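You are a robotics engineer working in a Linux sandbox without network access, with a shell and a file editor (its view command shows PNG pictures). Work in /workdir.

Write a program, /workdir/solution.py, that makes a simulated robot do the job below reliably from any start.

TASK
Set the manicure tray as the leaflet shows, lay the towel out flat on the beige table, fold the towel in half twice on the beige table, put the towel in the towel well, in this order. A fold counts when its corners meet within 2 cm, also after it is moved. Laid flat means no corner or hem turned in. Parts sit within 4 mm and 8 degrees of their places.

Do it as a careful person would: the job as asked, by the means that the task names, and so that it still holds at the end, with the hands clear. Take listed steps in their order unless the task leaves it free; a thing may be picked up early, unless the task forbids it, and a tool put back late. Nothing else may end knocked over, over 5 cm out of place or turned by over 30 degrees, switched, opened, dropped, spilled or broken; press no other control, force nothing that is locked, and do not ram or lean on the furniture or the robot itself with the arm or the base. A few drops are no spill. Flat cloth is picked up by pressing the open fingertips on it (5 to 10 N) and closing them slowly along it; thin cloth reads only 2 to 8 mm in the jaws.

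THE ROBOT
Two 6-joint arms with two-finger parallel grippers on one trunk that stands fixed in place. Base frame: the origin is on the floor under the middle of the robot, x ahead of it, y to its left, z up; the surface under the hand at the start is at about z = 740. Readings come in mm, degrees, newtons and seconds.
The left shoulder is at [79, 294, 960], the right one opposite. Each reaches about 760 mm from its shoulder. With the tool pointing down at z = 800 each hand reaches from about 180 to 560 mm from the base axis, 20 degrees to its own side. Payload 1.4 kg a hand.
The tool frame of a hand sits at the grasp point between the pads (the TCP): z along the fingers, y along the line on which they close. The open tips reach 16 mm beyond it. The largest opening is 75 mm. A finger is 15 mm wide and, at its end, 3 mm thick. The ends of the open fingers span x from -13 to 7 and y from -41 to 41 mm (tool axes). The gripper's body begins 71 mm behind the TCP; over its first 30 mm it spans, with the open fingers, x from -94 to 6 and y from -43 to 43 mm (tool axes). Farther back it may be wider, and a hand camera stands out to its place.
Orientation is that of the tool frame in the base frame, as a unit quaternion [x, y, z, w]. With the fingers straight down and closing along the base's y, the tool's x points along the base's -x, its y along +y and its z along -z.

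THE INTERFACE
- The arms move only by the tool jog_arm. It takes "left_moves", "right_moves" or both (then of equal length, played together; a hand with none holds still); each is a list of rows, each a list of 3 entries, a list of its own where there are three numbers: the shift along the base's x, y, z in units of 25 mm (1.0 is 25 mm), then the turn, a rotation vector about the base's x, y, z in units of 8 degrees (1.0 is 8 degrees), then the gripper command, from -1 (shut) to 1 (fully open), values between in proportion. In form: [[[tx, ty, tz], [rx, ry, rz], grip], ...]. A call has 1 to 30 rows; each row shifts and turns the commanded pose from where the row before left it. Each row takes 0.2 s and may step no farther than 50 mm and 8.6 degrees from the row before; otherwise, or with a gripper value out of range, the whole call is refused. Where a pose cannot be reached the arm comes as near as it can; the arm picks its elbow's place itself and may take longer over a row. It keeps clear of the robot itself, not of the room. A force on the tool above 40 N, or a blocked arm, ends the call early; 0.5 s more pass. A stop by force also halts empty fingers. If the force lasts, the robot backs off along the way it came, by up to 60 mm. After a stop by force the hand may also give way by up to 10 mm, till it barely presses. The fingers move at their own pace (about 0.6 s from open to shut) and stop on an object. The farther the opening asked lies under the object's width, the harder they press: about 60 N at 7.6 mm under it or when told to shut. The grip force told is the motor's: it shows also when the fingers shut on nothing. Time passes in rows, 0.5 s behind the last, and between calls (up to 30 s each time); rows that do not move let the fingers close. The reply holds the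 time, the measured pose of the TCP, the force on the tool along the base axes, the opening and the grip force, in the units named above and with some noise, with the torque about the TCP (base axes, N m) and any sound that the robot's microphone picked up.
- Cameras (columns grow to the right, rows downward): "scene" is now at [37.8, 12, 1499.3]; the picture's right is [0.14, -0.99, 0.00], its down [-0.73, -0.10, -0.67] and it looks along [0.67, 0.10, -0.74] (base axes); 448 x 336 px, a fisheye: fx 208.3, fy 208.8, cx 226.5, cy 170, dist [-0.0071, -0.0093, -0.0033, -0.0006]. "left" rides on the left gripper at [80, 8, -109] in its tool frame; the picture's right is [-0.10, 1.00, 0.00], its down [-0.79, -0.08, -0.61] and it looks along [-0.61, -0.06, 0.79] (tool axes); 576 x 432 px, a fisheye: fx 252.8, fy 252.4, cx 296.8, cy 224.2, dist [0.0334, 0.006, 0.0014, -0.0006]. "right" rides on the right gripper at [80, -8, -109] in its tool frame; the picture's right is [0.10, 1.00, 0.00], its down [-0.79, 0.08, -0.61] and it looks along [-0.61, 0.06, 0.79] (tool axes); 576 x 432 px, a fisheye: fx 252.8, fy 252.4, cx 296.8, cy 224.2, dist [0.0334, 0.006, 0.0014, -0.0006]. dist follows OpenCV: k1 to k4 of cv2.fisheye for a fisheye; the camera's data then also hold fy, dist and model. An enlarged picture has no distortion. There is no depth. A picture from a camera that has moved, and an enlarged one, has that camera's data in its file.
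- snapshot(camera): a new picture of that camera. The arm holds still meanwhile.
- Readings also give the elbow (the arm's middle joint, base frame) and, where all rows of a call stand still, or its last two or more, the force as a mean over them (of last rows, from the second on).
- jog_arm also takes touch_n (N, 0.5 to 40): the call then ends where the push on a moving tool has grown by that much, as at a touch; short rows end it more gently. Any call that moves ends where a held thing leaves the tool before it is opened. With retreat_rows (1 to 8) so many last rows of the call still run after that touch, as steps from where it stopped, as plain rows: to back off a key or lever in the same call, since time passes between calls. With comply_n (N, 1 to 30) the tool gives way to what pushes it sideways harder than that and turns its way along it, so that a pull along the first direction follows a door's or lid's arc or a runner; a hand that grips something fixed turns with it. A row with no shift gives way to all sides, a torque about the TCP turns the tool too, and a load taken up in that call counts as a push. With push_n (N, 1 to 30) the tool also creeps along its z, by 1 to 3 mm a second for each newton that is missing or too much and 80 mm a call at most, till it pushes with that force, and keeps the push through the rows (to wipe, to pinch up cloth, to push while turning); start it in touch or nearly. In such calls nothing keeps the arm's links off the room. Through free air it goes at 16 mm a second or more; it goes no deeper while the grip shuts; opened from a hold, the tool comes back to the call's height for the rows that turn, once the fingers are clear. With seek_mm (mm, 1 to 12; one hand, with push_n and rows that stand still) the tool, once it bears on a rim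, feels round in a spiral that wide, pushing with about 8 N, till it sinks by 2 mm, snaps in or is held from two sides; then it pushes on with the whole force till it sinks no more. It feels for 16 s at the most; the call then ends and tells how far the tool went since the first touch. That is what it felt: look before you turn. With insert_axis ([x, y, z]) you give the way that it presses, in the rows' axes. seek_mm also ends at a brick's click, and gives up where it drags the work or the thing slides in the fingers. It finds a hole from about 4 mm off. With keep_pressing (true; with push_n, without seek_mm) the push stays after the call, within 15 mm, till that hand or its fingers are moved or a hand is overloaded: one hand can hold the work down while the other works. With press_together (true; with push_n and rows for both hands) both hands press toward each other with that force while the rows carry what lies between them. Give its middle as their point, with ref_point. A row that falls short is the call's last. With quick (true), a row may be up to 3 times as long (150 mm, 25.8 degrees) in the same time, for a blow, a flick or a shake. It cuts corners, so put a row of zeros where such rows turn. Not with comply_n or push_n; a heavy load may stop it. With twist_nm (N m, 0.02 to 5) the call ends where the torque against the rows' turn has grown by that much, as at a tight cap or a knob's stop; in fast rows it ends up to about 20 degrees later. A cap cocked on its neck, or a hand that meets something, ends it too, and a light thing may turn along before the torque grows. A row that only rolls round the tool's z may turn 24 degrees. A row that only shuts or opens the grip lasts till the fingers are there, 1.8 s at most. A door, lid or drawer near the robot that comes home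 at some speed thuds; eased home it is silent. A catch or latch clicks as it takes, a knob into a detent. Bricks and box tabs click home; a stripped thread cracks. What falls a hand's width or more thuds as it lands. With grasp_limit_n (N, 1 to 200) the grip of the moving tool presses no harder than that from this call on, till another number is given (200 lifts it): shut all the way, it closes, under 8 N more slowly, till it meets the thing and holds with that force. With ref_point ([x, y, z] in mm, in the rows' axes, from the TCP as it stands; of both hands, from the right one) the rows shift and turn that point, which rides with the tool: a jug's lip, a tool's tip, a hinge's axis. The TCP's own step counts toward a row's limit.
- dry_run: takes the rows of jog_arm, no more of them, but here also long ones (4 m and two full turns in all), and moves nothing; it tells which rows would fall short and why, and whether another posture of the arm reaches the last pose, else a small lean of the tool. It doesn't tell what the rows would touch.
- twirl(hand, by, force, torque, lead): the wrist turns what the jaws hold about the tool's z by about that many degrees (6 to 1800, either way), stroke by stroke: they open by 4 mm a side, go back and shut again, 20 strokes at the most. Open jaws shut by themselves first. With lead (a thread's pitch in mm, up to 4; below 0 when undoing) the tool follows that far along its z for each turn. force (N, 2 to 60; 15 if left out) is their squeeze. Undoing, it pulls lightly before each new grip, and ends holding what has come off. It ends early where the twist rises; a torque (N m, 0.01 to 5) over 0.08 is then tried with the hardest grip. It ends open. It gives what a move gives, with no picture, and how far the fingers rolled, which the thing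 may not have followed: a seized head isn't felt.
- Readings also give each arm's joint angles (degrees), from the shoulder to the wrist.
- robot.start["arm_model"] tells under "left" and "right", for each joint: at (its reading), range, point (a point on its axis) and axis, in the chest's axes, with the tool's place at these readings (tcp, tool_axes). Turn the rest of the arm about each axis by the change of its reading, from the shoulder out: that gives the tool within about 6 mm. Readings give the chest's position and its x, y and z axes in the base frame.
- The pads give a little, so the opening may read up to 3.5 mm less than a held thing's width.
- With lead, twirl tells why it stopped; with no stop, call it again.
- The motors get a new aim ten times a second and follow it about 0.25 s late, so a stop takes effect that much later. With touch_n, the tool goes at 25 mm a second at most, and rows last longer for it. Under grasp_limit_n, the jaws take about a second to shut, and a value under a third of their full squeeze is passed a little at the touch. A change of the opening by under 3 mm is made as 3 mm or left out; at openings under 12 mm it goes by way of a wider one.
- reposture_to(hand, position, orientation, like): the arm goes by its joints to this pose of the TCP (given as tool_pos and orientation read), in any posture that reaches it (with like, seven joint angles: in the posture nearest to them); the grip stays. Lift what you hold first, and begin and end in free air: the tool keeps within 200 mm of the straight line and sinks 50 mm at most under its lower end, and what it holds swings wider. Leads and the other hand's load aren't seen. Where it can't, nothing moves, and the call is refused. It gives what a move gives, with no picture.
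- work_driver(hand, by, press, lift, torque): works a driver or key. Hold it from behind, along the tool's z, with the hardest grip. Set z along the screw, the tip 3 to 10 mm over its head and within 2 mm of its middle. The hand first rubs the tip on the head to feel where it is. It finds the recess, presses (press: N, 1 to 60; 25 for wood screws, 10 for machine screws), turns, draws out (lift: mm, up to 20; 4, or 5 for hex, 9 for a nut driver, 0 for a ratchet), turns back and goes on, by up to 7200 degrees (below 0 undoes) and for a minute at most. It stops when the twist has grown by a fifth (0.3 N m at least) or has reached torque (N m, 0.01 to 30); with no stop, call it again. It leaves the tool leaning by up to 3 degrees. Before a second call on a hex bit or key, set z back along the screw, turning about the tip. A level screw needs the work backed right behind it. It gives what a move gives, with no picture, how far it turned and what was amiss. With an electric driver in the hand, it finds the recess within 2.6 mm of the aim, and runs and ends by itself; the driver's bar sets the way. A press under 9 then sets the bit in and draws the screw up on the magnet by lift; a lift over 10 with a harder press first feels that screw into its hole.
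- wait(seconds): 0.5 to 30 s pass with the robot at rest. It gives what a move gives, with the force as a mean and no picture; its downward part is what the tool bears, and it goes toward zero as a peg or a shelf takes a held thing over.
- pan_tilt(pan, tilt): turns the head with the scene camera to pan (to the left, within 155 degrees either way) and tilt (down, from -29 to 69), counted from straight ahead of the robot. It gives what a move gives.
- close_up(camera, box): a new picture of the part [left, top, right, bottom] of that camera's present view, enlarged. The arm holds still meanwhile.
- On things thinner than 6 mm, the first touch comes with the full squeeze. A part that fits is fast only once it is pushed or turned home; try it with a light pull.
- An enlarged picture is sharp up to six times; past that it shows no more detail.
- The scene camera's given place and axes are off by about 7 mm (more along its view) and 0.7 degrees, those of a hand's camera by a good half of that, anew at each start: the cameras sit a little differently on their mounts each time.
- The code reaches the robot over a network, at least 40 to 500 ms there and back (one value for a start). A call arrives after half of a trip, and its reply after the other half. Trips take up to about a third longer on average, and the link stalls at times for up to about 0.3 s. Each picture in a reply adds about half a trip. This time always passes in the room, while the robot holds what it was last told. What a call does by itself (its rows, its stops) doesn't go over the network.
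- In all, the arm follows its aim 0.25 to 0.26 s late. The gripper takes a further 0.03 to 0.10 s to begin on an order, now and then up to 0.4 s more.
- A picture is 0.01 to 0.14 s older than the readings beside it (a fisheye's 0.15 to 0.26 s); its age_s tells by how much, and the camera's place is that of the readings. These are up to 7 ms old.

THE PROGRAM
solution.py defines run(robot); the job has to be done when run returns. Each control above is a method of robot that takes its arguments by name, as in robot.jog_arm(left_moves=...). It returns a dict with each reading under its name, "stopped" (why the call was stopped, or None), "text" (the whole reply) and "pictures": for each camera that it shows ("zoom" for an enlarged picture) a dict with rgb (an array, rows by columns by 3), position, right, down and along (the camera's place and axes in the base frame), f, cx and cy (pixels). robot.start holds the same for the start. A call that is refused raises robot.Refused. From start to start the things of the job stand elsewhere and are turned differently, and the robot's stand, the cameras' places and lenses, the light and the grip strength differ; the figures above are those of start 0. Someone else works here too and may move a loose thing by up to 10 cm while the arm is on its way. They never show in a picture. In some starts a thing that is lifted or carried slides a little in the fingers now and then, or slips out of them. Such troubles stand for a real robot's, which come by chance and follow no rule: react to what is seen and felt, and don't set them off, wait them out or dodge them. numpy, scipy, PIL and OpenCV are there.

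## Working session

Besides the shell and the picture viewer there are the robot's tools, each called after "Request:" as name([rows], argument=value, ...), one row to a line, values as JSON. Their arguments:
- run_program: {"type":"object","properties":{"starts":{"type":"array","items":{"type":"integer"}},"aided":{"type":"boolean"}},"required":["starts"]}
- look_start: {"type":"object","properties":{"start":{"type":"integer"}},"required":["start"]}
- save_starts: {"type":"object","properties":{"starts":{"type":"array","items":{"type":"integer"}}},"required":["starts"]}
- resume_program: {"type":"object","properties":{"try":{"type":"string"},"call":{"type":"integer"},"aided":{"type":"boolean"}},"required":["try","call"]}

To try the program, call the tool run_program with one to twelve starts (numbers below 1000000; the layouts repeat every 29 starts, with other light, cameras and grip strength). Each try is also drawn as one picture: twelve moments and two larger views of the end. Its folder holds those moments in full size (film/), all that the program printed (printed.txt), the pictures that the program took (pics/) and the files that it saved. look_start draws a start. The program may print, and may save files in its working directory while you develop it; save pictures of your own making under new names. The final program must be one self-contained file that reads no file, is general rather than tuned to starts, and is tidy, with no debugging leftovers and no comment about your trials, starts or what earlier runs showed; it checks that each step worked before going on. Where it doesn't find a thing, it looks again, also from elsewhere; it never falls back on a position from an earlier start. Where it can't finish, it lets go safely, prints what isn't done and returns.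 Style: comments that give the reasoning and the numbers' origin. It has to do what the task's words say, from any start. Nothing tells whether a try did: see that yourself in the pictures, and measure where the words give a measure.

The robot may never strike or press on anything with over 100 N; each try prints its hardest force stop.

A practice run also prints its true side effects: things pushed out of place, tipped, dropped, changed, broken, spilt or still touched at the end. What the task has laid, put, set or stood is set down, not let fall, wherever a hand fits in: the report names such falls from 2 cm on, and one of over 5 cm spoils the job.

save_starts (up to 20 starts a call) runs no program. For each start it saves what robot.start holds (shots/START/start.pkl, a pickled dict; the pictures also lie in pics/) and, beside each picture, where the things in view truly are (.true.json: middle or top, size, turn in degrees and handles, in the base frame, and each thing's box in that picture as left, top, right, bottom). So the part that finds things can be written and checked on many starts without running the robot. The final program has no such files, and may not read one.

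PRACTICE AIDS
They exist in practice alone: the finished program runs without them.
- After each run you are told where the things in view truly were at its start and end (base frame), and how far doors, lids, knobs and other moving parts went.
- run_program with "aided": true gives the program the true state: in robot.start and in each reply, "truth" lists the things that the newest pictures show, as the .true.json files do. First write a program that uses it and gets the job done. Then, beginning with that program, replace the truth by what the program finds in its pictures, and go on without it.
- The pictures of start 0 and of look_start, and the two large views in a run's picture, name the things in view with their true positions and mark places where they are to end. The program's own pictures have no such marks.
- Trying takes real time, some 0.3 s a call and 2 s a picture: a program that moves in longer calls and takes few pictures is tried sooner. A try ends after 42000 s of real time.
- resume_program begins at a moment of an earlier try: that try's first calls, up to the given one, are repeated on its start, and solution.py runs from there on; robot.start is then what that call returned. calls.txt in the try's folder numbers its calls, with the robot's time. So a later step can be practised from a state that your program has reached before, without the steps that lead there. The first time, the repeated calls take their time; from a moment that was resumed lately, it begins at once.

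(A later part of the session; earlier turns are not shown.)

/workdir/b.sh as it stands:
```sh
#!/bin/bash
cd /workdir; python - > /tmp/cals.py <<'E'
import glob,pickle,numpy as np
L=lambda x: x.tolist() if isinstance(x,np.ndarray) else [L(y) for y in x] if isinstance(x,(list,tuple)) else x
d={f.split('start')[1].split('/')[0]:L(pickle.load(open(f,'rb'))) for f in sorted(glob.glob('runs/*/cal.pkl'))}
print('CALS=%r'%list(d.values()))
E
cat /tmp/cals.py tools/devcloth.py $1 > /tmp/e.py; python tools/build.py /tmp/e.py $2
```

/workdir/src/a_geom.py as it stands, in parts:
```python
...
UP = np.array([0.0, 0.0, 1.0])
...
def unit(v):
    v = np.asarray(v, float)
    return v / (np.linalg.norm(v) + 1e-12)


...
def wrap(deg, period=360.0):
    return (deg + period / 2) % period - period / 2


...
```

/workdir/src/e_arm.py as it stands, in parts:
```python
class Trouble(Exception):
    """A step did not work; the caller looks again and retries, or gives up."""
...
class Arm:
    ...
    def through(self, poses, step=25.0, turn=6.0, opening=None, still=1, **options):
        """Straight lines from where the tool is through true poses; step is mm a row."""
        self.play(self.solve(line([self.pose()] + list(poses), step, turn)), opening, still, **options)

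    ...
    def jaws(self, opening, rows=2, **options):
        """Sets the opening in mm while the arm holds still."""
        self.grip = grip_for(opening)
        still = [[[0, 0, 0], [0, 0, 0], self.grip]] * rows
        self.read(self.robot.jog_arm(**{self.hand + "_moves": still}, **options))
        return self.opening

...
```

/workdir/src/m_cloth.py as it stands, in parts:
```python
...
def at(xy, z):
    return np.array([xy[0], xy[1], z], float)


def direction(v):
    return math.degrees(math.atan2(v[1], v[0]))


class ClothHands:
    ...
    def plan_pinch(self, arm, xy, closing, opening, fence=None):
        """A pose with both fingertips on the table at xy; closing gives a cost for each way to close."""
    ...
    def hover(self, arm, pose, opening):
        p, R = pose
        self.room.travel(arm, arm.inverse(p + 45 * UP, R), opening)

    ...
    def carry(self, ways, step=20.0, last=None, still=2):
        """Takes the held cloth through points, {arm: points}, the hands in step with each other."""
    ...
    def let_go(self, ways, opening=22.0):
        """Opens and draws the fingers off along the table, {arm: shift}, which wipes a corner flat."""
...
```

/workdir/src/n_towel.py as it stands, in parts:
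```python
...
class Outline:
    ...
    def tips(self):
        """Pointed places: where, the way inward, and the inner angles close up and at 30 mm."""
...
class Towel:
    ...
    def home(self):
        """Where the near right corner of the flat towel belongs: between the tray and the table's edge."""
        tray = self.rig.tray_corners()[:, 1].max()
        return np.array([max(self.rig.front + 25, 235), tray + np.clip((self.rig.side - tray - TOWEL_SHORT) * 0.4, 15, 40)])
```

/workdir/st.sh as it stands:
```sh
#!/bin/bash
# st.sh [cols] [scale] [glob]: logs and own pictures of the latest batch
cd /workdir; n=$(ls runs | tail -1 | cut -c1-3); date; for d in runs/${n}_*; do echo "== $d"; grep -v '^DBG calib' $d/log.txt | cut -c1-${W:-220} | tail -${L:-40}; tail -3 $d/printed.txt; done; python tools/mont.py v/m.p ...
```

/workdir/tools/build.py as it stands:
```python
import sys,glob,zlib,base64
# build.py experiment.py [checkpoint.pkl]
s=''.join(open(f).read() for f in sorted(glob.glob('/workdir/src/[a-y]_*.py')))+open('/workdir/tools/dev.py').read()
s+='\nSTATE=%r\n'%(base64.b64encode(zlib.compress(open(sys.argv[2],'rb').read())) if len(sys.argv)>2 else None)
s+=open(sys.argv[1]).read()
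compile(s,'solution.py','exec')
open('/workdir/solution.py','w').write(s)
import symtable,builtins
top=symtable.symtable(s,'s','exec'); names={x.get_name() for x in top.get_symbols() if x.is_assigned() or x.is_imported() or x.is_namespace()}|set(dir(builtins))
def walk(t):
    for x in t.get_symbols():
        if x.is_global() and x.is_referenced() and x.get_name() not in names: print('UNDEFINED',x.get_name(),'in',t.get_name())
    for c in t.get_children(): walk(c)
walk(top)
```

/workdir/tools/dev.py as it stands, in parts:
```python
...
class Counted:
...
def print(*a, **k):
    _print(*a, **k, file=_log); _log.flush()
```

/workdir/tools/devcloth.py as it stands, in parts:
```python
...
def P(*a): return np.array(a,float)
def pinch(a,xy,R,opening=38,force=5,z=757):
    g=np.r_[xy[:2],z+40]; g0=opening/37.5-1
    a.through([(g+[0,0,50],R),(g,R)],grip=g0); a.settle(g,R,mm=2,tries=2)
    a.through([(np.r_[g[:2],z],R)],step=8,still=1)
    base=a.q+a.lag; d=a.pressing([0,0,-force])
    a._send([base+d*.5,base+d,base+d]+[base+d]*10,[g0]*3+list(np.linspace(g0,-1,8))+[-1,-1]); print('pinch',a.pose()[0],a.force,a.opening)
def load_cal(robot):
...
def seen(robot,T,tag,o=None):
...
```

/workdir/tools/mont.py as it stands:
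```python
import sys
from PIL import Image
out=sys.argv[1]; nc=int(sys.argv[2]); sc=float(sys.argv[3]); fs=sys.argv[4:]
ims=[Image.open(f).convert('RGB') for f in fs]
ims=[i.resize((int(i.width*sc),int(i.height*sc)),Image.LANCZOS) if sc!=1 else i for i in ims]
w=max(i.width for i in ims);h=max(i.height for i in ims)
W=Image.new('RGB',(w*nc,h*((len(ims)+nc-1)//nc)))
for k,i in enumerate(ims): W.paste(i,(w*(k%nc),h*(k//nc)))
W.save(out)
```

```bash
cd /workdir && ./st.sh 5 0.9
```

```text
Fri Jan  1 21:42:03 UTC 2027
== runs/019_start0
home [247.  164.3] 222.0 518.0
look0 call 9 t 11 [[505, 284, 744], [421, 230, 743], [256, 173, 750], [459, 294, 762]] open 0.28 top 810.0 sides [100 174 236  50] area 247
plan 0.9155841143752947 -70.0 0.0
pinch 2.5 [-2.1  0.2 10.9]
  File "solution.py", line 433, in drive
    raise Trouble("the arm stopped: %s" % why)
<run_path>.Trouble: the arm stopped: stopped in row 7 (left hand): the held thing left the tool; the commanded pose is now the measured one
== runs/019_start7
home [235.  243.8] 208.0 522.0
look0 call 9 t 13 [[592, 303, 744], [511, 242, 743], [362, 162, 763], [540, 309, 751]] open 0.23 top 811.0 sides [101 169 230  52] area 210
    pose,cost=H.plan_pinch(a,xy,mode(d),36); print('plan',cost,direction(-pose[1][:,0]),math.degrees(math.acos(-pose[1][2,2])))
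                                                                          ~~~~^^^
TypeError: 'NoneType' object is not subscriptable
```

View /workdir/v/m.png

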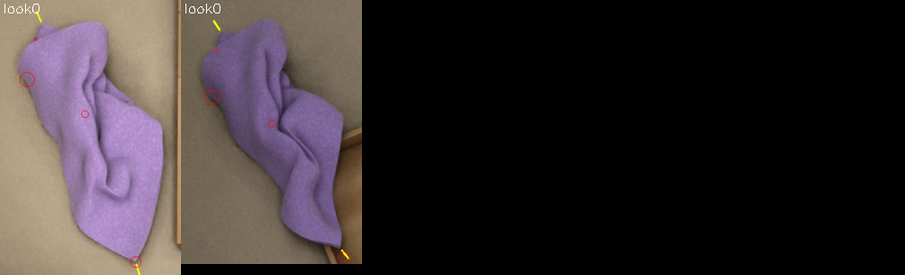

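```bash
cd /workdir && cat >> tools/devcloth.py <<'EOF'
def along(d): return lambda deg: 0.01*wrap(deg-direction(d),180)**2
def across(d): return lambda deg: 0.01*wrap(deg-direction(d)-90,180)**2
def level(R): return 0.03*math.degrees(math.asin(R[2,1]))**2+0.01*math.degrees(math.acos(-R[2,2]))**2
def inward(o,p):
    t=min(o.tips(),key=lambda t:np.linalg.norm(t[0]-p[:2]))
    return t[1] if np.linalg.norm(t[0]-p[:2])<25 else unit(o.middle-p[:2])
def grab(H,a,xy,mode,op=36,fence=None):
    pose,cost=H.plan_pinch(a,xy,mode,op,fence)
    if pose is None: raise Trouble('no pinch pose')
    H.hover(a,pose,op); w=H.pinch(a,pose,op); print(' pinch',a.hand,xy,'cost %.0f yaw %.0f tilt %.0f'%(cost,direction(-pose[1][:,0]),math.degrees(math.acos(min(1,-pose[1][2,2])))),'->',w,a.force); return w
def rescue(T,e):
    print(' TROUBLE',e)
    for a in (T.left,T.right):
        p,R=a.pose()
        if p[2]<1150:
            a.jaws(40)
            try: a.through([(p+40*UP,R)])
            except Trouble: pass
EOF
cat > exp11.py <<'EOF'
def run(robot):
    robot=Counted(robot); rig=load_cal(robot); T=Towel(rig); H=T.hands; a,b=T.left,T.right
    h=T.home(); print('home',h,rig.front,rig.side); mid=h[1]+120
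    for k,mode in enumerate((across,along,across,along)):
      try:
        o,c=seen(robot,T,'look%d'%k); d=inward(o,c[2]); xy=c[2][:2]+(30 if mode is along else 25)*d
        if H.plan_pinch(a,xy,mode(d),36)[0] is None:
            grab(H,a,o.middle,lambda d:0,50); H.carry({a:[at(o.middle,850),at(o.middle+[0,100],850),at(o.middle+[0,100],770)]}); H.let_go({a:P(0,0)},60)
            o,c=seen(robot,T,'moved'); d=inward(o,c[2]); xy=c[2][:2]+25*d
        grab(H,a,xy,mode(d))
        F=P(h[0]+470,mid,1170)
        H.carry({a:[at(xy,800),at((xy+F[:2])/2,1050),F]},step=25,still=4)
        end=h+17
        H.carry({a:[at(end+[60,15],790),at(end,752)]},step=20,last={a:level})
        H.let_go({a:P(-18,-8)})
      except Trouble as e: rescue(T,e)
    seen(robot,T,'end')
EOF
./b.sh exp11.py; N=300 python tools/mock.py 7
```

```text
 call 65 t 110 [[592, 303, 744], [511, 242, 743], [362, 162, 763], [540, 309, 751]] open 0.23 top 811.0 sides [101 169 230  52] area 163
 TROUBLE no pinch pose
end call 69 t 112 [[592, 303, 744], [511, 242, 743], [362, 162, 763], [540, 309, 751]] open 0.23 top 811.0 sides [101 169 230  52] area 163
```

Request:
run_program(starts=[0,7], aided=true)

```text
start 0: the program ran to its end; ended at 148 s after 56 calls; force stops 0; side effects: none; picture: runs/020_start0/film.png
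truly, at the start (base frame, mm): manicure tray middle [425.0, 16.0, 752.0], turned -89.0 degrees; hand lotion bottle middle [605.0, -326.0, 768.0], turned -117.0 degrees; cleanser bottle middle [430.0, -504.0, 782.0], turned 74.0 degrees; shine block middle [542.0, -382.0, 782.0], turned 152.0 degrees; salon file middle [522.0, -215.0, 805.0], turned -90.0 degrees; soaking cup middle [308.0, -430.0, 761.0], turned -95.0 degrees; cuticle cream jar middle [244.0, -225.0, 766.0], turned -176.0 degrees; dappen pot middle [470.0, -406.0, 758.0], turned 161.0 degrees; cuticle pusher middle [375.0, -295.0, 806.0], turned -90.0 degrees; towel middle [410.0, 228.0, 764.0], its own corners [[500.0, 294.0, 744.0], [417.0, 238.0, 743.0], [254.0, 177.0, 750.0], [454.0, 303.0, 762.0]], 28% lying open; beige table top [627.0, -390.0, 740.0], turned -90.0 degrees; towel well top [363.0, 15.0, 746.0], turned -89.0 degrees; manicure board middle [410.0, -255.0, 754.0], turned -90.0 degrees
truly, at the end (base frame, mm): manicure tray middle [425.0, 16.0, 752.0], turned -89.0 degrees; hand lotion bottle middle [605.0, -326.0, 768.0], turned -117.0 degrees; cleanser bottle middle [430.0, -504.0, 782.0], turned 74.0 degrees; shine block middle [542.0, -382.0, 782.0], turned 152.0 degrees; salon file middle [522.0, -215.0, 805.0], turned -90.0 degrees; soaking cup middle [308.0, -430.0, 761.0], turned -95.0 degrees; cuticle cream jar middle [244.0, -225.0, 766.0], turned -176.0 degrees; dappen pot middle [470.0, -406.0, 758.0], turned 161.0 degrees; cuticle pusher middle [375.0, -295.0, 806.0], turned -90.0 degrees; towel middle [448.0, 239.0, 750.0], its own corners [[646.0, 247.0, 744.0], [571.0, 246.0, 755.0], [264.0, 151.0, 743.0], [427.0, 205.0, 743.0]], 42% lying open; beige table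 top [627.0, -390.0, 740.0], turned -90.0 degrees; towel well top [363.0, 15.0, 746.0], turned -89.0 degrees

start 7: the program ran to its end; ended at 201 s after 71 calls; force stops 0; side effects: none; picture: runs/020_start7/film.png
truly, at the start (base frame, mm): manicure tray middle [424.0, 35.0, 752.0], turned -157.0 degrees; hand lotion bottle middle [531.0, -418.0, 789.0], turned 126.0 degrees; cleanser bottle middle [388.0, -378.0, 755.0], turned 1.0 degrees; shine block middle [341.0, -256.0, 790.0], turned 56.0 degrees; salon file middle [523.0, -215.0, 805.0], turned -90.0 degrees; soaking cup middle [272.0, -341.0, 766.0], turned -170.0 degrees; cuticle cream jar middle [461.0, -367.0, 762.0], turned -144.0 degrees; dappen pot middle [293.0, -261.0, 766.0], turned -168.0 degrees; cuticle pusher middle [375.0, -295.0, 806.0], turned -90.0 degrees; towel middle [515.0, 238.0, 768.0], its own corners [[599.0, 310.0, 744.0], [519.0, 248.0, 743.0], [372.0, 165.0, 763.0], [547.0, 315.0, 751.0]], 23% lying open; beige table top [627.0, -390.0, 740.0], turned -90.0 degrees; towel well top [400.0, 92.0, 746.0], turned -157.0 degrees; manicure board middle [410.0, -255.0, 754.0], turned -90.0 degrees
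truly, at the end (base frame, mm): manicure tray middle [424.0, 35.0, 752.0], turned -157.0 degrees; hand lotion bottle middle [531.0, -418.0, 789.0], turned 126.0 degrees; cleanser bottle middle [388.0, -378.0, 755.0], turned 1.0 degrees; shine block middle [341.0, -256.0, 790.0], turned 56.0 degrees; salon file middle [523.0, -215.0, 805.0], turned -90.0 degrees; soaking cup middle [272.0, -341.0, 766.0], turned -170.0 degrees; cuticle cream jar middle [461.0, -367.0, 762.0], turned -144.0 degrees; dappen pot middle [293.0, -261.0, 766.0], turned -168.0 degrees; cuticle pusher middle [375.0, -295.0, 806.0], turned -90.0 degrees; towel middle [441.0, 314.0, 750.0], its own corners [[623.0, 394.0, 756.0], [556.0, 247.0, 743.0], [234.0, 254.0, 743.0], [445.0, 381.0, 757.0]], 48% lying open; beige table top [627.0, -390.0, 740.0], turned -90.0 degrees; towel well top [400.0, 92.0, 746.0], turned -157.0 degrees
```

```bash
cd /workdir && ./st.sh 6 0.9
```

```text
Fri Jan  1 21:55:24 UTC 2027
== runs/020_start0
home [245.  164.3] 220.0 518.0
look0 call 9 t 11 [[505, 284, 744], [421, 230, 743], [256, 173, 750], [459, 294, 762]] open 0.28 top 810.0 sides [100 174 236  50] area 247
 pinch left [280.6 181.4] cost 0 yaw 20 tilt 0 -> 3.4 [-1.1  1.7  9.1]
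look1 call 21 t 47 [[637, 261, 744], [564, 259, 754], [247, 174, 743], [427, 210, 743]] open 0.39 top 773.0 sides [ 73 327 183 215] area 329
 TROUBLE the arm stopped: stopped in row 13 (left hand): the held thing left the tool; the commanded pose is now the measured one
look2 call 32 t 73 [[637, 261, 744], [564, 259, 754], [250, 177, 743], [427, 210, 743]] open 0.4 top 773.0 sides [ 73 323 179 215] area 332
 pinch left [271.7 191.5] cost 0 yaw 30 tilt 0 -> 3.9 [-1.3  0.9 10.2]
look3 call 44 t 111 [[650, 233, 744], [575, 234, 755], [262, 153, 746], [431, 197, 743]] open 0.41 top 768.0 sides [ 75 323 174 222] area 338
 pinch left [278.6 178.4] cost 3 yaw -30 tilt 0 -> 0.0 [1.8 0.5 9.4]
end call 56 t 147 [[650, 233, 744], [575, 234, 755], [266, 147, 743], [430, 197, 743]] open 0.42 top 769.0 sides [ 75 321 171 222] area 351
== runs/020_start7
home [235.  243.8] 208.0 522.0
look0 call 9 t 13 [[592, 303, 744], [511, 242, 743], [362, 162, 763], [540, 309, 751]] open 0.23 top 811.0 sides [101 169 230  52] area 210
 pinch left [504.  231.6] cost 0 yaw -0 tilt 0 -> 10.9 [-1.8  0.9 11.6]
moved call 20 t 44 [[617, 309, 762], [516, 243, 743], [365, 263, 743], [546, 377, 743]] open 0.34 top 799.0 sides [121 151 213 100] area 313
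 pinch left [384.7 279.3] cost 0 yaw 40 tilt 0 -> 3.4 [ 0.1 -0.5  7.5]
look1 call 32 t 84 [[599, 400, 744], [555, 316, 771], [232, 252, 752], [418, 308, 743]] open 0.43 top 777.0 sides [ 99 329 194 203] area 358
 pinch left [259.5 265.1] cost 0 yaw -70 tilt 0 -> 0.0 [ 0.3 -0.3  9.3]
 TROUBLE the arm stopped: stopped in row 4 (left hand): the held thing left the tool; the commanded pose is now the measured one
look2 call 44 t 111 [[599, 400, 744], [553, 324, 779], [240, 252, 743], [415, 307, 743]] open 0.46 top 784.0 sides [ 95 323 183 206] area 388
 pinch left [262.4 263.9] cost 0 yaw 30 tilt 0 -> 3.7 [0.2 0.5 6.6]
look3 call 57 t 154 [[620, 393, 756], [558, 248, 743], [225, 258, 750], [443, 377, 757]] open 0.47 top 774.0 sides [158 333 248 178] area 398
 pinch left [255.3 259.3] cost 0 yaw 90 tilt 0 -> 0.0 [ 0.3 -0.1 10.7]
end call 71 t 199 [[617, 387, 756], [548, 241, 743], [226, 253, 743], [439, 377, 757]] open 0.48 top 774.0 sides [162 322 246 178] area 411
```

View /workdir/v/m.png

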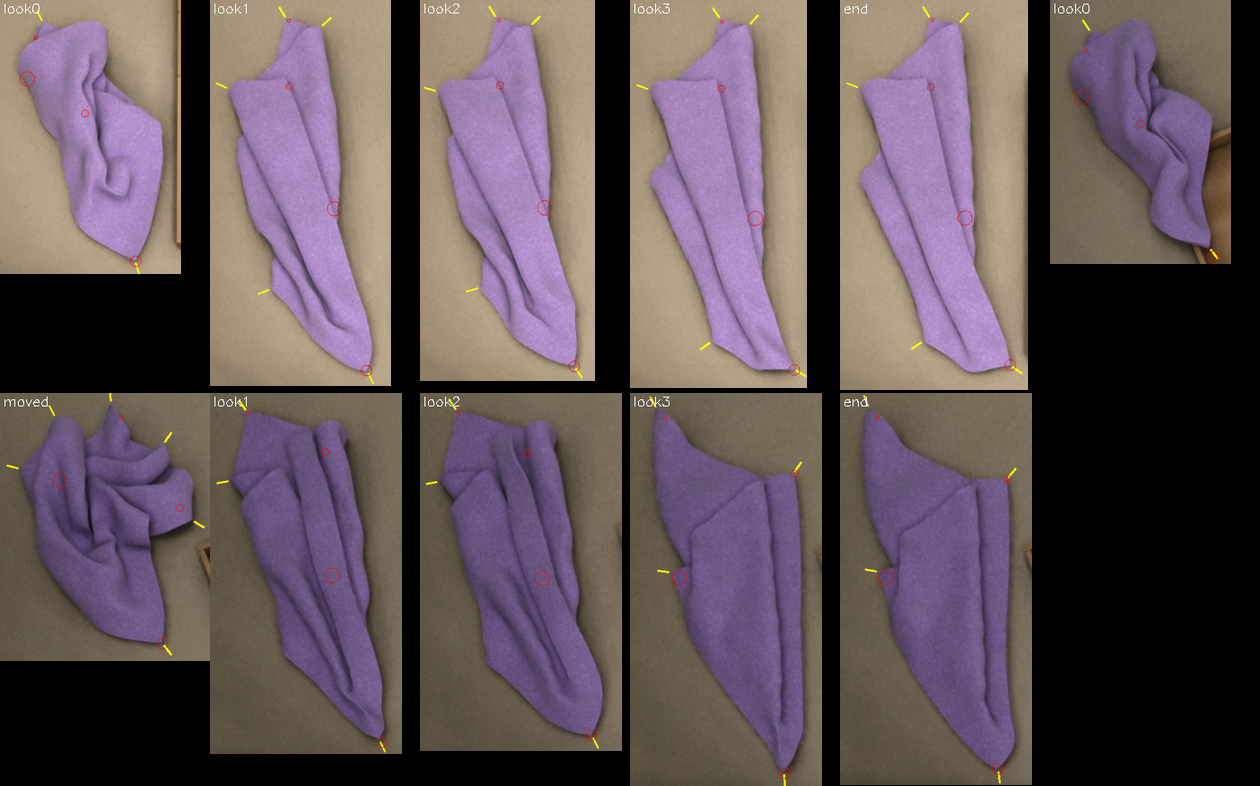

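```bash
cd /workdir && wc -l src/* tools/* && cat b.sh st.sh s.sh && cat src/a_geom.py src/b_cam.py
```

```text
  112 src/a_geom.py
   49 src/b_cam.py
   61 src/c_edges.py
  127 src/d_tray.py
  255 src/e_arm.py
  117 src/f_room.py
  228 src/g_rig.py
  136 src/m_cloth.py
   67 src/n_towel.py
   14 tools/build.py
   17 tools/common.py
   58 tools/dev.py
   54 tools/devcloth.py
   18 tools/kin0.py
    9 tools/ls.py
   29 tools/mock.py
    9 tools/mont.py
   17 tools/t1.py
   15 tools/t10.py
   32 tools/t11.py
   23 tools/t12.py
   21 tools/t13.py
   14 tools/t14.py
   17 tools/t2.py
   11 tools/t3.py
   16 tools/t4.py
   17 tools/t5.py
   39 tools/t6.py
   33 tools/t7.py
   22 tools/t8.py
   10 tools/t9.py
 1647 total
#!/bin/bash
cd /workdir; python - > /tmp/cals.py <<'E'
import glob,pickle,numpy as np
L=lambda x: x.tolist() if isinstance(x,np.ndarray) else [L(y) for y in x] if isinstance(x,(list,tuple)) else x
d={f.split('start')[1].split('/')[0]:L(pickle.load(open(f,'rb'))) for f in sorted(glob.glob('runs/*/cal.pkl'))}
print('CALS=%r'%list(d.values()))
E
cat /tmp/cals.py tools/devcloth.py $1 > /tmp/e.py; python tools/build.py /tmp/e.py $2
#!/bin/bash
# st.sh [cols] [scale] [glob]: logs and own pictures of the latest batch
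cd /workdir; n=$(ls runs | tail -1 | cut -c1-3); date; for d in runs/${n}_*; do echo "== $d"; grep -v '^DBG calib' $d/log.txt | cut -c1-${W:-220} | tail -${L:-40}; tail -3 $d/printed.txt; done; python tools/mont.py v/m.png ${1:-6} ${2:-0.7} $(ls runs/${n}_*/${3:-t*}.png)
#!/bin/bash
# s.sh [pattern] [n] [cols] [scale]: log and montage of the latest run
cd /workdir; d=$(ls -d runs/* | tail -1); date; cut -c1-300 $d/log.txt | tail -${L:-60}; tail -5 $d/printed.txt; python tools/mont.py v/m.png ${3:-4} ${4:-0.8} $(ls $d/pics/*${1:-zoom}*.png | tail -${2:-8})
import math
import time

import cv2
import numpy as np
from scipy import ndimage, optimize
from scipy.spatial.transform import Rotation

TABLE_Z = 740.0
UP = np.array([0.0, 0.0, 1.0])
DOWN_TOOL = np.diag([-1.0, 1.0, -1.0])      # fingers down, closing along the base's y


def unit(v):
    v = np.asarray(v, float)
    return v / (np.linalg.norm(v) + 1e-12)


def rot(vec):
    """Rotation matrix of a rotation vector in radians."""
    return cv2.Rodrigues(np.asarray(vec, float).reshape(3, 1))[0]


def rotvec(R):
    return Rotation.from_matrix(R).as_rotvec()


def rx(deg):
    c, s = math.cos(math.radians(deg)), math.sin(math.radians(deg))
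    return np.array([[1, 0, 0], [0, c, -s], [0, s, c]])


def ry(deg):
    c, s = math.cos(math.radians(deg)), math.sin(math.radians(deg))
    return np.array([[c, 0, s], [0, 1, 0], [-s, 0, c]])


def rz(deg):
    c, s = math.cos(math.radians(deg)), math.sin(math.radians(deg))
    return np.array([[c, -s, 0], [s, c, 0], [0, 0, 1]])


def wrap(deg, period=360.0):
    return (deg + period / 2) % period - period / 2


def tool_R(yaw=0.0, pitch=0.0, roll=0.0):
    """Tool axes: fingers down, tipped outward by pitch and sideways by roll, then turned by yaw."""
    return rz(yaw) @ ry(-pitch) @ rx(roll) @ DOWN_TOOL


# Link lengths and joint ranges are those of robot.start["arm_model"], moved to
# the posture in which the upper arm stands upright and the tool points down.
SIDE = {"left": 1.0, "right": -1.0}
UPPER_ARM = 264.0
FOREARM = np.array([245.0, 0.0, 60.0])
WRIST_DROP = 74.0
TCP_FROM_WRIST = np.array([44.0, 0.0, 166.3])
JOINT_LOW = np.array([-148.0, -88.0, -88.0, -178.0, -88.0, -118.0])
JOINT_HIGH = np.array([148.0, 118.0, 85.0, -2.0, 88.0, 118.0])


def joints_of(hand, reading):
    """Six angles about the base's own axes from the seven that are read."""
    s = SIDE[hand]
    return np.array([-s * reading[0], reading[1], reading[3] - 90, reading[4] - 90,
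                     s * (reading[5] - 90), s * reading[6]])


def forward(hand, q, links=False):
    R = rz(q[0])
    shoulder = np.array([60.0, 300.0 * SIDE[hand], 960.0]) + R[:, 0] * 20.0
    R = R @ ry(q[1])
    elbow = shoulder + R[:, 2] * UPPER_ARM
    R = R @ ry(q[2])
    pitch_joint = elbow + R @ FOREARM
    R = R @ ry(q[3])
    wrist = pitch_joint - R[:, 2] * WRIST_DROP
    R = R @ rx(q[4]) @ rz(q[5]) @ DOWN_TOOL
    p = wrist + R @ TCP_FROM_WRIST
    return (p, R, [shoulder, elbow, pitch_joint, wrist]) if links else (p, R)


def inverse(hand, p, R):
    """Joint angles (elbow up) for a tool pose, or None if it lies too far away."""
    w = p - R @ TCP_FROM_WRIST - np.array([60.0, 300.0 * SIDE[hand], 960.0])
    q1 = math.degrees(math.atan2(w[1], w[0]))
    M = rz(-q1) @ R @ DOWN_TOOL
    q5 = math.degrees(math.asin(max(-1.0, min(1.0, -M[1, 2]))))
    pitch = math.atan2(M[0, 2], M[2, 2])
    q6 = math.degrees(math.atan2(M[1, 0], M[1, 1]))
    r = math.hypot(w[0], w[1]) - 20.0 + WRIST_DROP * math.sin(pitch)
    z = w[2] + WRIST_DROP * math.cos(pitch)
    fore, d = math.hypot(FOREARM[0], FOREARM[2]), math.hypot(r, z)
    c = (d * d - UPPER_ARM ** 2 - fore ** 2) / (2 * UPPER_ARM * fore)
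    if abs(c) > 1:
        return None
    bend = math.acos(c)
    q2 = math.degrees(math.atan2(r, z) - math.atan2(fore * math.sin(bend), UPPER_ARM + fore * c))
    q3 = math.degrees(bend - math.atan2(FOREARM[0], FOREARM[2]))
    return np.array([q1, q2, q3, math.degrees(pitch) - q2 - q3, q5, q6])


def joint_margin(q):
    """Degrees to the nearest joint limit; a nearly straight elbow counts as one."""
    bend = q[2] + math.degrees(math.atan2(FOREARM[0], FOREARM[2]))
    return float(min((q - JOINT_LOW).min(), (JOINT_HIGH - q).min(), (bend - 14.0) / 2))


def reach_margin(hand, p, R):
    q = inverse(hand, p, R)
    return -90.0 if q is None else joint_margin(q)


class View:
    """One picture with its camera: maps between pixels and the base frame."""

    def __init__(self, pic):
        self.rgb = np.asarray(pic["rgb"])
        self.p = np.array(pic["position"], float)
        u, _, vt = np.linalg.svd(np.column_stack([pic["right"], pic["down"], pic["along"]]))
        self.R = u @ vt
        self.f = np.array([pic["f"], pic.get("fy", pic["f"])], float)
        self.c = np.array([pic["cx"], pic["cy"]], float)
        self.dist = np.array(pic["dist"], float) if pic.get("model") == "fisheye" else None

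    def _bend(self, theta):
        t2, k = theta * theta, self.dist
        return theta * (1 + t2 * (k[0] + t2 * (k[1] + t2 * (k[2] + t2 * k[3]))))

    def pixels(self, X):
        """Pixels of points given in the camera's own axes."""
        if self.dist is None:
            return X[..., :2] / np.maximum(X[..., 2:], 1e-3) * self.f + self.c
        r = np.hypot(X[..., 0], X[..., 1]) + 1e-9
        theta = np.minimum(np.arctan2(r, X[..., 2]), 1.6)
        return X[..., :2] * (self._bend(theta) / r)[..., None] * self.f + self.c

    def project(self, P):
        return self.pixels((np.asarray(P, float) - self.p) @ self.R)

    def own_rays(self, px):
        m = (np.asarray(px, float) - self.c) / self.f
        r = np.linalg.norm(m, axis=-1, keepdims=True) + 1e-9
        theta = np.arctan(r) if self.dist is None else r.copy()
        if self.dist is not None:
            for _ in range(8):
                theta = np.minimum(theta + r - self._bend(theta), 1.6)
        return np.concatenate([m / r * np.sin(theta), np.cos(theta)], -1)

    def rays(self, px):
        return self.own_rays(px) @ self.R.T

    def on_plane(self, px, z):
        d = self.rays(px)
        return self.p + d * ((z - self.p[2]) / np.minimum(d[..., 2], -1e-3))[..., None]

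    def inside(self, px, border=2):
        h, w = self.rgb.shape[:2]
        return ((px[..., 0] >= border) & (px[..., 0] <= w - 1 - border)
                & (px[..., 1] >= border) & (px[..., 1] <= h - 1 - border))
```

```bash
cd /workdir && cat src/e_arm.py
```

```text
class Trouble(Exception):
    """A step did not work; the caller looks again and retries, or gives up."""


def between(a, b, t):
    """The pose a fraction t of the way from pose a to pose b."""
    return a[0] + (b[0] - a[0]) * t, rot(rotvec(b[1] @ a[1].T) * t) @ a[1]


def pose_gap(a, b):
    cos = (np.sum(a[1] * b[1]) - 1) / 2
    return np.linalg.norm(b[0] - a[0]), math.degrees(math.acos(max(-1.0, min(1.0, cos))))


def line(poses, step, turn=6.0):
    """Poses along straight lines through the given ones, one for each row of 0.2 s."""
    out = []
    for a, b in zip(poses[:-1], poses[1:]):
        mm, deg = pose_gap(a, b)
        n = int(max(mm / step, deg / turn)) + 1
        out += [between(a, b, (i + 1) / n) for i in range(n)]
    return out


def grip_for(opening):
    return float(np.clip(opening / 37.5 - 1, -1, 1))


# Friction leaves each joint about this many degrees behind its command, and each
# gives way like a spring of so many N m per radian; both were read off the arm.
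FRICTION_LAG = np.array([0.25, 1.1, 0.9, 0.7, 0.85, 0.85])
STIFFNESS = np.array([80.0, 80.0, 80.0, 10.0, 10.0, 10.0])
TIP = 16.0                                      # the fingertips' reach beyond the TCP
# Corrections of an arm, all found anew from pictures of the tray: six joint zeros, their
# play and their sag (degrees), the shift (mm) and lean (degrees) of the arm's foot, and the
# shift and turn of the camera on its mount. Their usual values, and their spread:
CORRECTION_START = np.r_[np.zeros(6), -0.16, -0.08, -0.03, -0.02, -0.12, -0.08,
                         -0.1, 0.25, 0.35, -0.85, -0.5, 0.0, 0.0, 0.0, 0.0, 0.0, -1.0, np.zeros(6)]
CORRECTION_SPREAD = np.r_[[3.0] * 6, [0.06] * 6, [0.3] * 6, [5.0] * 3, [0.4] * 2, [3.5] * 3, [0.35] * 3]


def corrected_joints(q, lean, fix):
    """True joint angles from those read: each joint sags in step with the weight's lever on it."""
    r = np.radians(q)
    pitch = r[1] + r[2] + r[3]
    lever = np.array([r[0], math.sin(r[1]), math.cos(r[1] + r[2]), math.sin(pitch), math.sin(r[4]) * math.cos(pitch),
                      math.sin(pitch) * math.sin(r[5]) + math.cos(pitch) * math.cos(r[5]) * math.sin(r[4])])
    return q + fix[:6] + fix[6:12] * lean + fix[12:18] * lever


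def footing(hand, fix):
    """Turn and shift that take the arm's own frame to the frame of the table."""
    foot, R = np.array([60.0, 300.0 * SIDE[hand], 900.0]), rx(fix[21]) @ ry(fix[22])
    return R, foot + fix[18:21] - R @ foot


def drive(plans, **options):
    """Plays commanded joint angles and grips, {arm: (commands, grips)}, for one arm or both."""
    arms = list(plans)
    poses, rows = {arm: [arm.command] for arm in arms}, {arm: [] for arm in arms}
    for k in range(len(plans[arms[0]][0])):
        steps = {arm: (poses[arm][-1], forward(arm.hand, plans[arm][0][k])) for arm in arms}
        # A row may be 50 mm and 8.6 degrees long at the most.
        n = int(max(max(mm / 48.0, deg / 8.3) for mm, deg in (pose_gap(*s) for s in steps.values()))) + 1
        for arm in arms:
            for i in range(n):
                last, pose = poses[arm][-1], between(*steps[arm], (i + 1) / n)
                rows[arm].append([((pose[0] - last[0]) / 25).tolist(),
                                  (np.degrees(rotvec(pose[1] @ last[1].T)) / 8).tolist(), float(plans[arm][1][k])])
                poses[arm].append(pose)
    count = len(rows[arms[0]])
    cuts = np.linspace(0, count, (count + 29) // 30 + 1).round().astype(int)
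    for first, last in zip(cuts[:-1], cuts[1:]):
        reply = arms[0].robot.jog_arm(**{arm.hand + "_moves": rows[arm][first:last] for arm in arms}, **options)
        for arm in arms:
            arm.command, arm.grip = poses[arm][last], rows[arm][last - 1][2]
            arm.read(reply)
        why = reply.get("stopped") or next((text for name, text in reply.items() if "out of reach" in name), None)
        if why:
            for arm in arms:
                arm.resume(reply)
            raise Trouble("the arm stopped: %s" % why)


class Arm:
    """Moves one arm through true poses, making up for its reading errors and its friction."""

    def __init__(self, robot, hand):
        self.robot, self.hand = robot, hand
        self.set_fix(CORRECTION_START.copy())
        self.grip = 1.0
        self.load = np.zeros((0, 4))            # spheres (tool axes, radius) over what it carries
        self.command = self._read_pose(robot.start)
        self.lead = np.zeros(6)                 # how far the command runs ahead of each joint
        self.read(robot.start)
        view = View(robot.start["pictures"][hand])
        p, R = self.command
        self.mount = R.T @ (view.p - p), R.T @ view.R

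    def set_fix(self, fix):
        self.fix, self.foot = fix, footing(self.hand, fix)

    def _read_pose(self, reply):
        return (np.array(reply[self.hand + "_tool_pos"], float),
                Rotation.from_quat(reply[self.hand + "_orientation"]).as_matrix())

    def _joints(self, pose, reply):
        q = inverse(self.hand, *pose)
        return joints_of(self.hand, reply[self.hand + "_joint angles"]) if q is None else q

    def read(self, reply):
        self.q = self._joints(self._read_pose(reply), reply)
        self.lag = self._joints(self.command, reply) - self.q
        self.opening = float(reply[self.hand + "_opening"])
        self.force = np.array(reply[self.hand + "_contact_force"], float)

    def resume(self, reply):
        """After a stop the command is not known; give the present pose as a new one."""
        self.command, self.lead = self._read_pose(reply), np.zeros(6)
        try:
            reply = self.robot.reposture_to(hand=self.hand, position=self.command[0].tolist(),
                                            orientation=list(reply[self.hand + "_orientation"]),
                                            like=list(reply[self.hand + "_joint angles"]))
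        except self.robot.Refused:
            pass
        self.read(reply)

    @property
    def lean(self):
        """Which way each joint's play is taken up, from -1 to 1."""
        return np.clip(self.lag / (0.6 * FRICTION_LAG), -1, 1)

    def joints(self):
        return corrected_joints(self.q, self.lean, self.fix)

    def forward(self, q):
        p, axes = forward(self.hand, q)
        return self.foot[0] @ p + self.foot[1], self.foot[0] @ axes

    def inverse(self, p, axes):
        return inverse(self.hand, self.foot[0].T @ (p - self.foot[1]), self.foot[0].T @ axes)

    def pose(self):
        return self.forward(self.joints())

    def heading(self, p):
        return math.degrees(math.atan2(p[1] - 300.0 * SIDE[self.hand], p[0] - 60.0))

    def camera_in_tool(self, fix=None):
        fix = self.fix if fix is None else fix
        return self.mount[0] + fix[23:26], rot(np.radians(fix[26:29])) @ self.mount[1]

    def _to_reading(self, q_true, lean):
        return q_true - (corrected_joints(q_true, lean, self.fix) - q_true)

    def margin(self, q):
        """Degrees left to the nearest joint limit at true joint angles."""
        return -90.0 if q is None else joint_margin(q - self.fix[:6])

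    def commands(self, joints):
        """Commands that lead each joint through true angles by most of its friction lag."""
        out, last = [], self.joints()
        for q in joints:
            moving = np.abs(q - last) > 0.04
            self.lead = np.where(moving, 0.8 * FRICTION_LAG * np.sign(q - last), self.lead)
            last = np.where(moving, q, last)
            out.append(self._to_reading(q, self.lead / FRICTION_LAG) + self.lead)
        return out

    def play(self, joints, opening=None, still=1, **options):
        commands = self.commands(joints)
        commands += commands[-1:] * still
        drive({self: (commands, [self.grip if opening is None else grip_for(opening)] * len(commands))}, **options)

    def solve(self, poses):
        joints = [self.inverse(*pose) for pose in poses]
        if any(self.margin(q) < -2 for q in joints):
            raise Trouble("a pose on the way is out of reach")
        return joints

    def through(self, poses, step=25.0, turn=6.0, opening=None, still=1, **options):
        """Straight lines from where the tool is through true poses; step is mm a row."""
        self.play(self.solve(line([self.pose()] + list(poses), step, turn)), opening, still, **options)

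    def curve(self, corners, step=35.0, start=None):
        """Joint angles on straight lines in joint space, easing in and out."""
        joints, last = [], self.joints() if start is None else start
        for q in corners:
            mm, deg = pose_gap(forward(self.hand, last), forward(self.hand, q))
            n = int(1.3 * max(mm / step, deg / 7.0, np.abs(q - last).max() / 8.0)) + 1
            joints += [last + (q - last) * (k - 0.08 * math.sin(2 * math.pi * k)) for k in np.arange(1, n + 1) / n]
            last = q
        return joints

    def swing(self, corners, opening=None, step=35.0):
        self.play(self.curve(corners, step), opening)

    def settle(self, p, R, mm=0.8, tries=5):
        """Brings the tool at rest to a true pose in free air, joint by joint."""
        want = self.solve([(p, R)])[0]
        for _ in range(tries):
            far, deg = pose_gap(self.pose(), (p, R))
            if far < mm and deg < 0.6 * mm:
                break
            miss = want - self.joints()
            # A joint that is already pulled the right way needs only the missing
            # angle; one that has to turn back must cross its dead band first.
            pulled = self.lag * np.sign(miss) > 0.6 * FRICTION_LAG
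            lead = np.where(pulled, self.lag, 0.8 * FRICTION_LAG * np.sign(miss))
            there = np.abs(miss) < np.array([0.05, 0.05, 0.06, 0.12, 0.15, 0.25])
            self.lead = np.where(there, 0.7 * self.lag, lead)
            drive({self: ([self.q + np.where(there, 0.0, miss) + self.lead] * 2, [self.grip] * 2)})
        return pose_gap(self.pose(), (p, R))[0]

    def pressing(self, force):
        """How far each joint's command must run ahead to push with this force at the fingertips."""
        q = self.joints()
        tips = [p + R[:, 2] * TIP for p, R in (self.forward(q + d) for d in np.vstack([np.zeros(6), 0.01 * np.eye(6)]))]
        torque = (np.array(tips[1:]) - tips[0]) @ np.asarray(force, float) / math.radians(0.01) / 1000
        return np.degrees(torque / STIFFNESS)

    def jaws(self, opening, rows=2, **options):
        """Sets the opening in mm while the arm holds still."""
        self.grip = grip_for(opening)
        still = [[[0, 0, 0], [0, 0, 0], self.grip]] * rows
        self.read(self.robot.jog_arm(**{self.hand + "_moves": still}, **options))
        return self.opening

    def _placed(self, pic):
        view = View(pic)
        p, R = self.pose()
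        mount_p, mount_R = self.camera_in_tool()
        view.p, view.R = p + R @ mount_p, R @ mount_R
        return view

    def look(self):
        """A picture from the hand's camera, with the camera's corrected place."""
        return self._placed(self.robot.snapshot(camera=self.hand)["pictures"][self.hand])

    def look_closely(self, view, points, border=12):
        """An enlarged picture of the part of a view that holds these points."""
        box = box_around(view, points, border, 96)
        return self._placed(self.robot.close_up(camera=self.hand, box=box)["pictures"]["zoom"])


def box_around(view, points, border, least):
    """A square box inside the picture; least is the side at which enlarging stays sharp."""
    px = view.project(points)
    low, high = px.min(0), px.max(0)
    size = np.array(view.rgb.shape[1::-1], float)
    half = min(max((high - low).max() / 2 + border, least / 2), size.min() / 2 - 1)
    middle = np.clip((low + high) / 2, half, size - half - 1)
    return [int(round(v)) for v in np.r_[middle - half, middle + half]]
```

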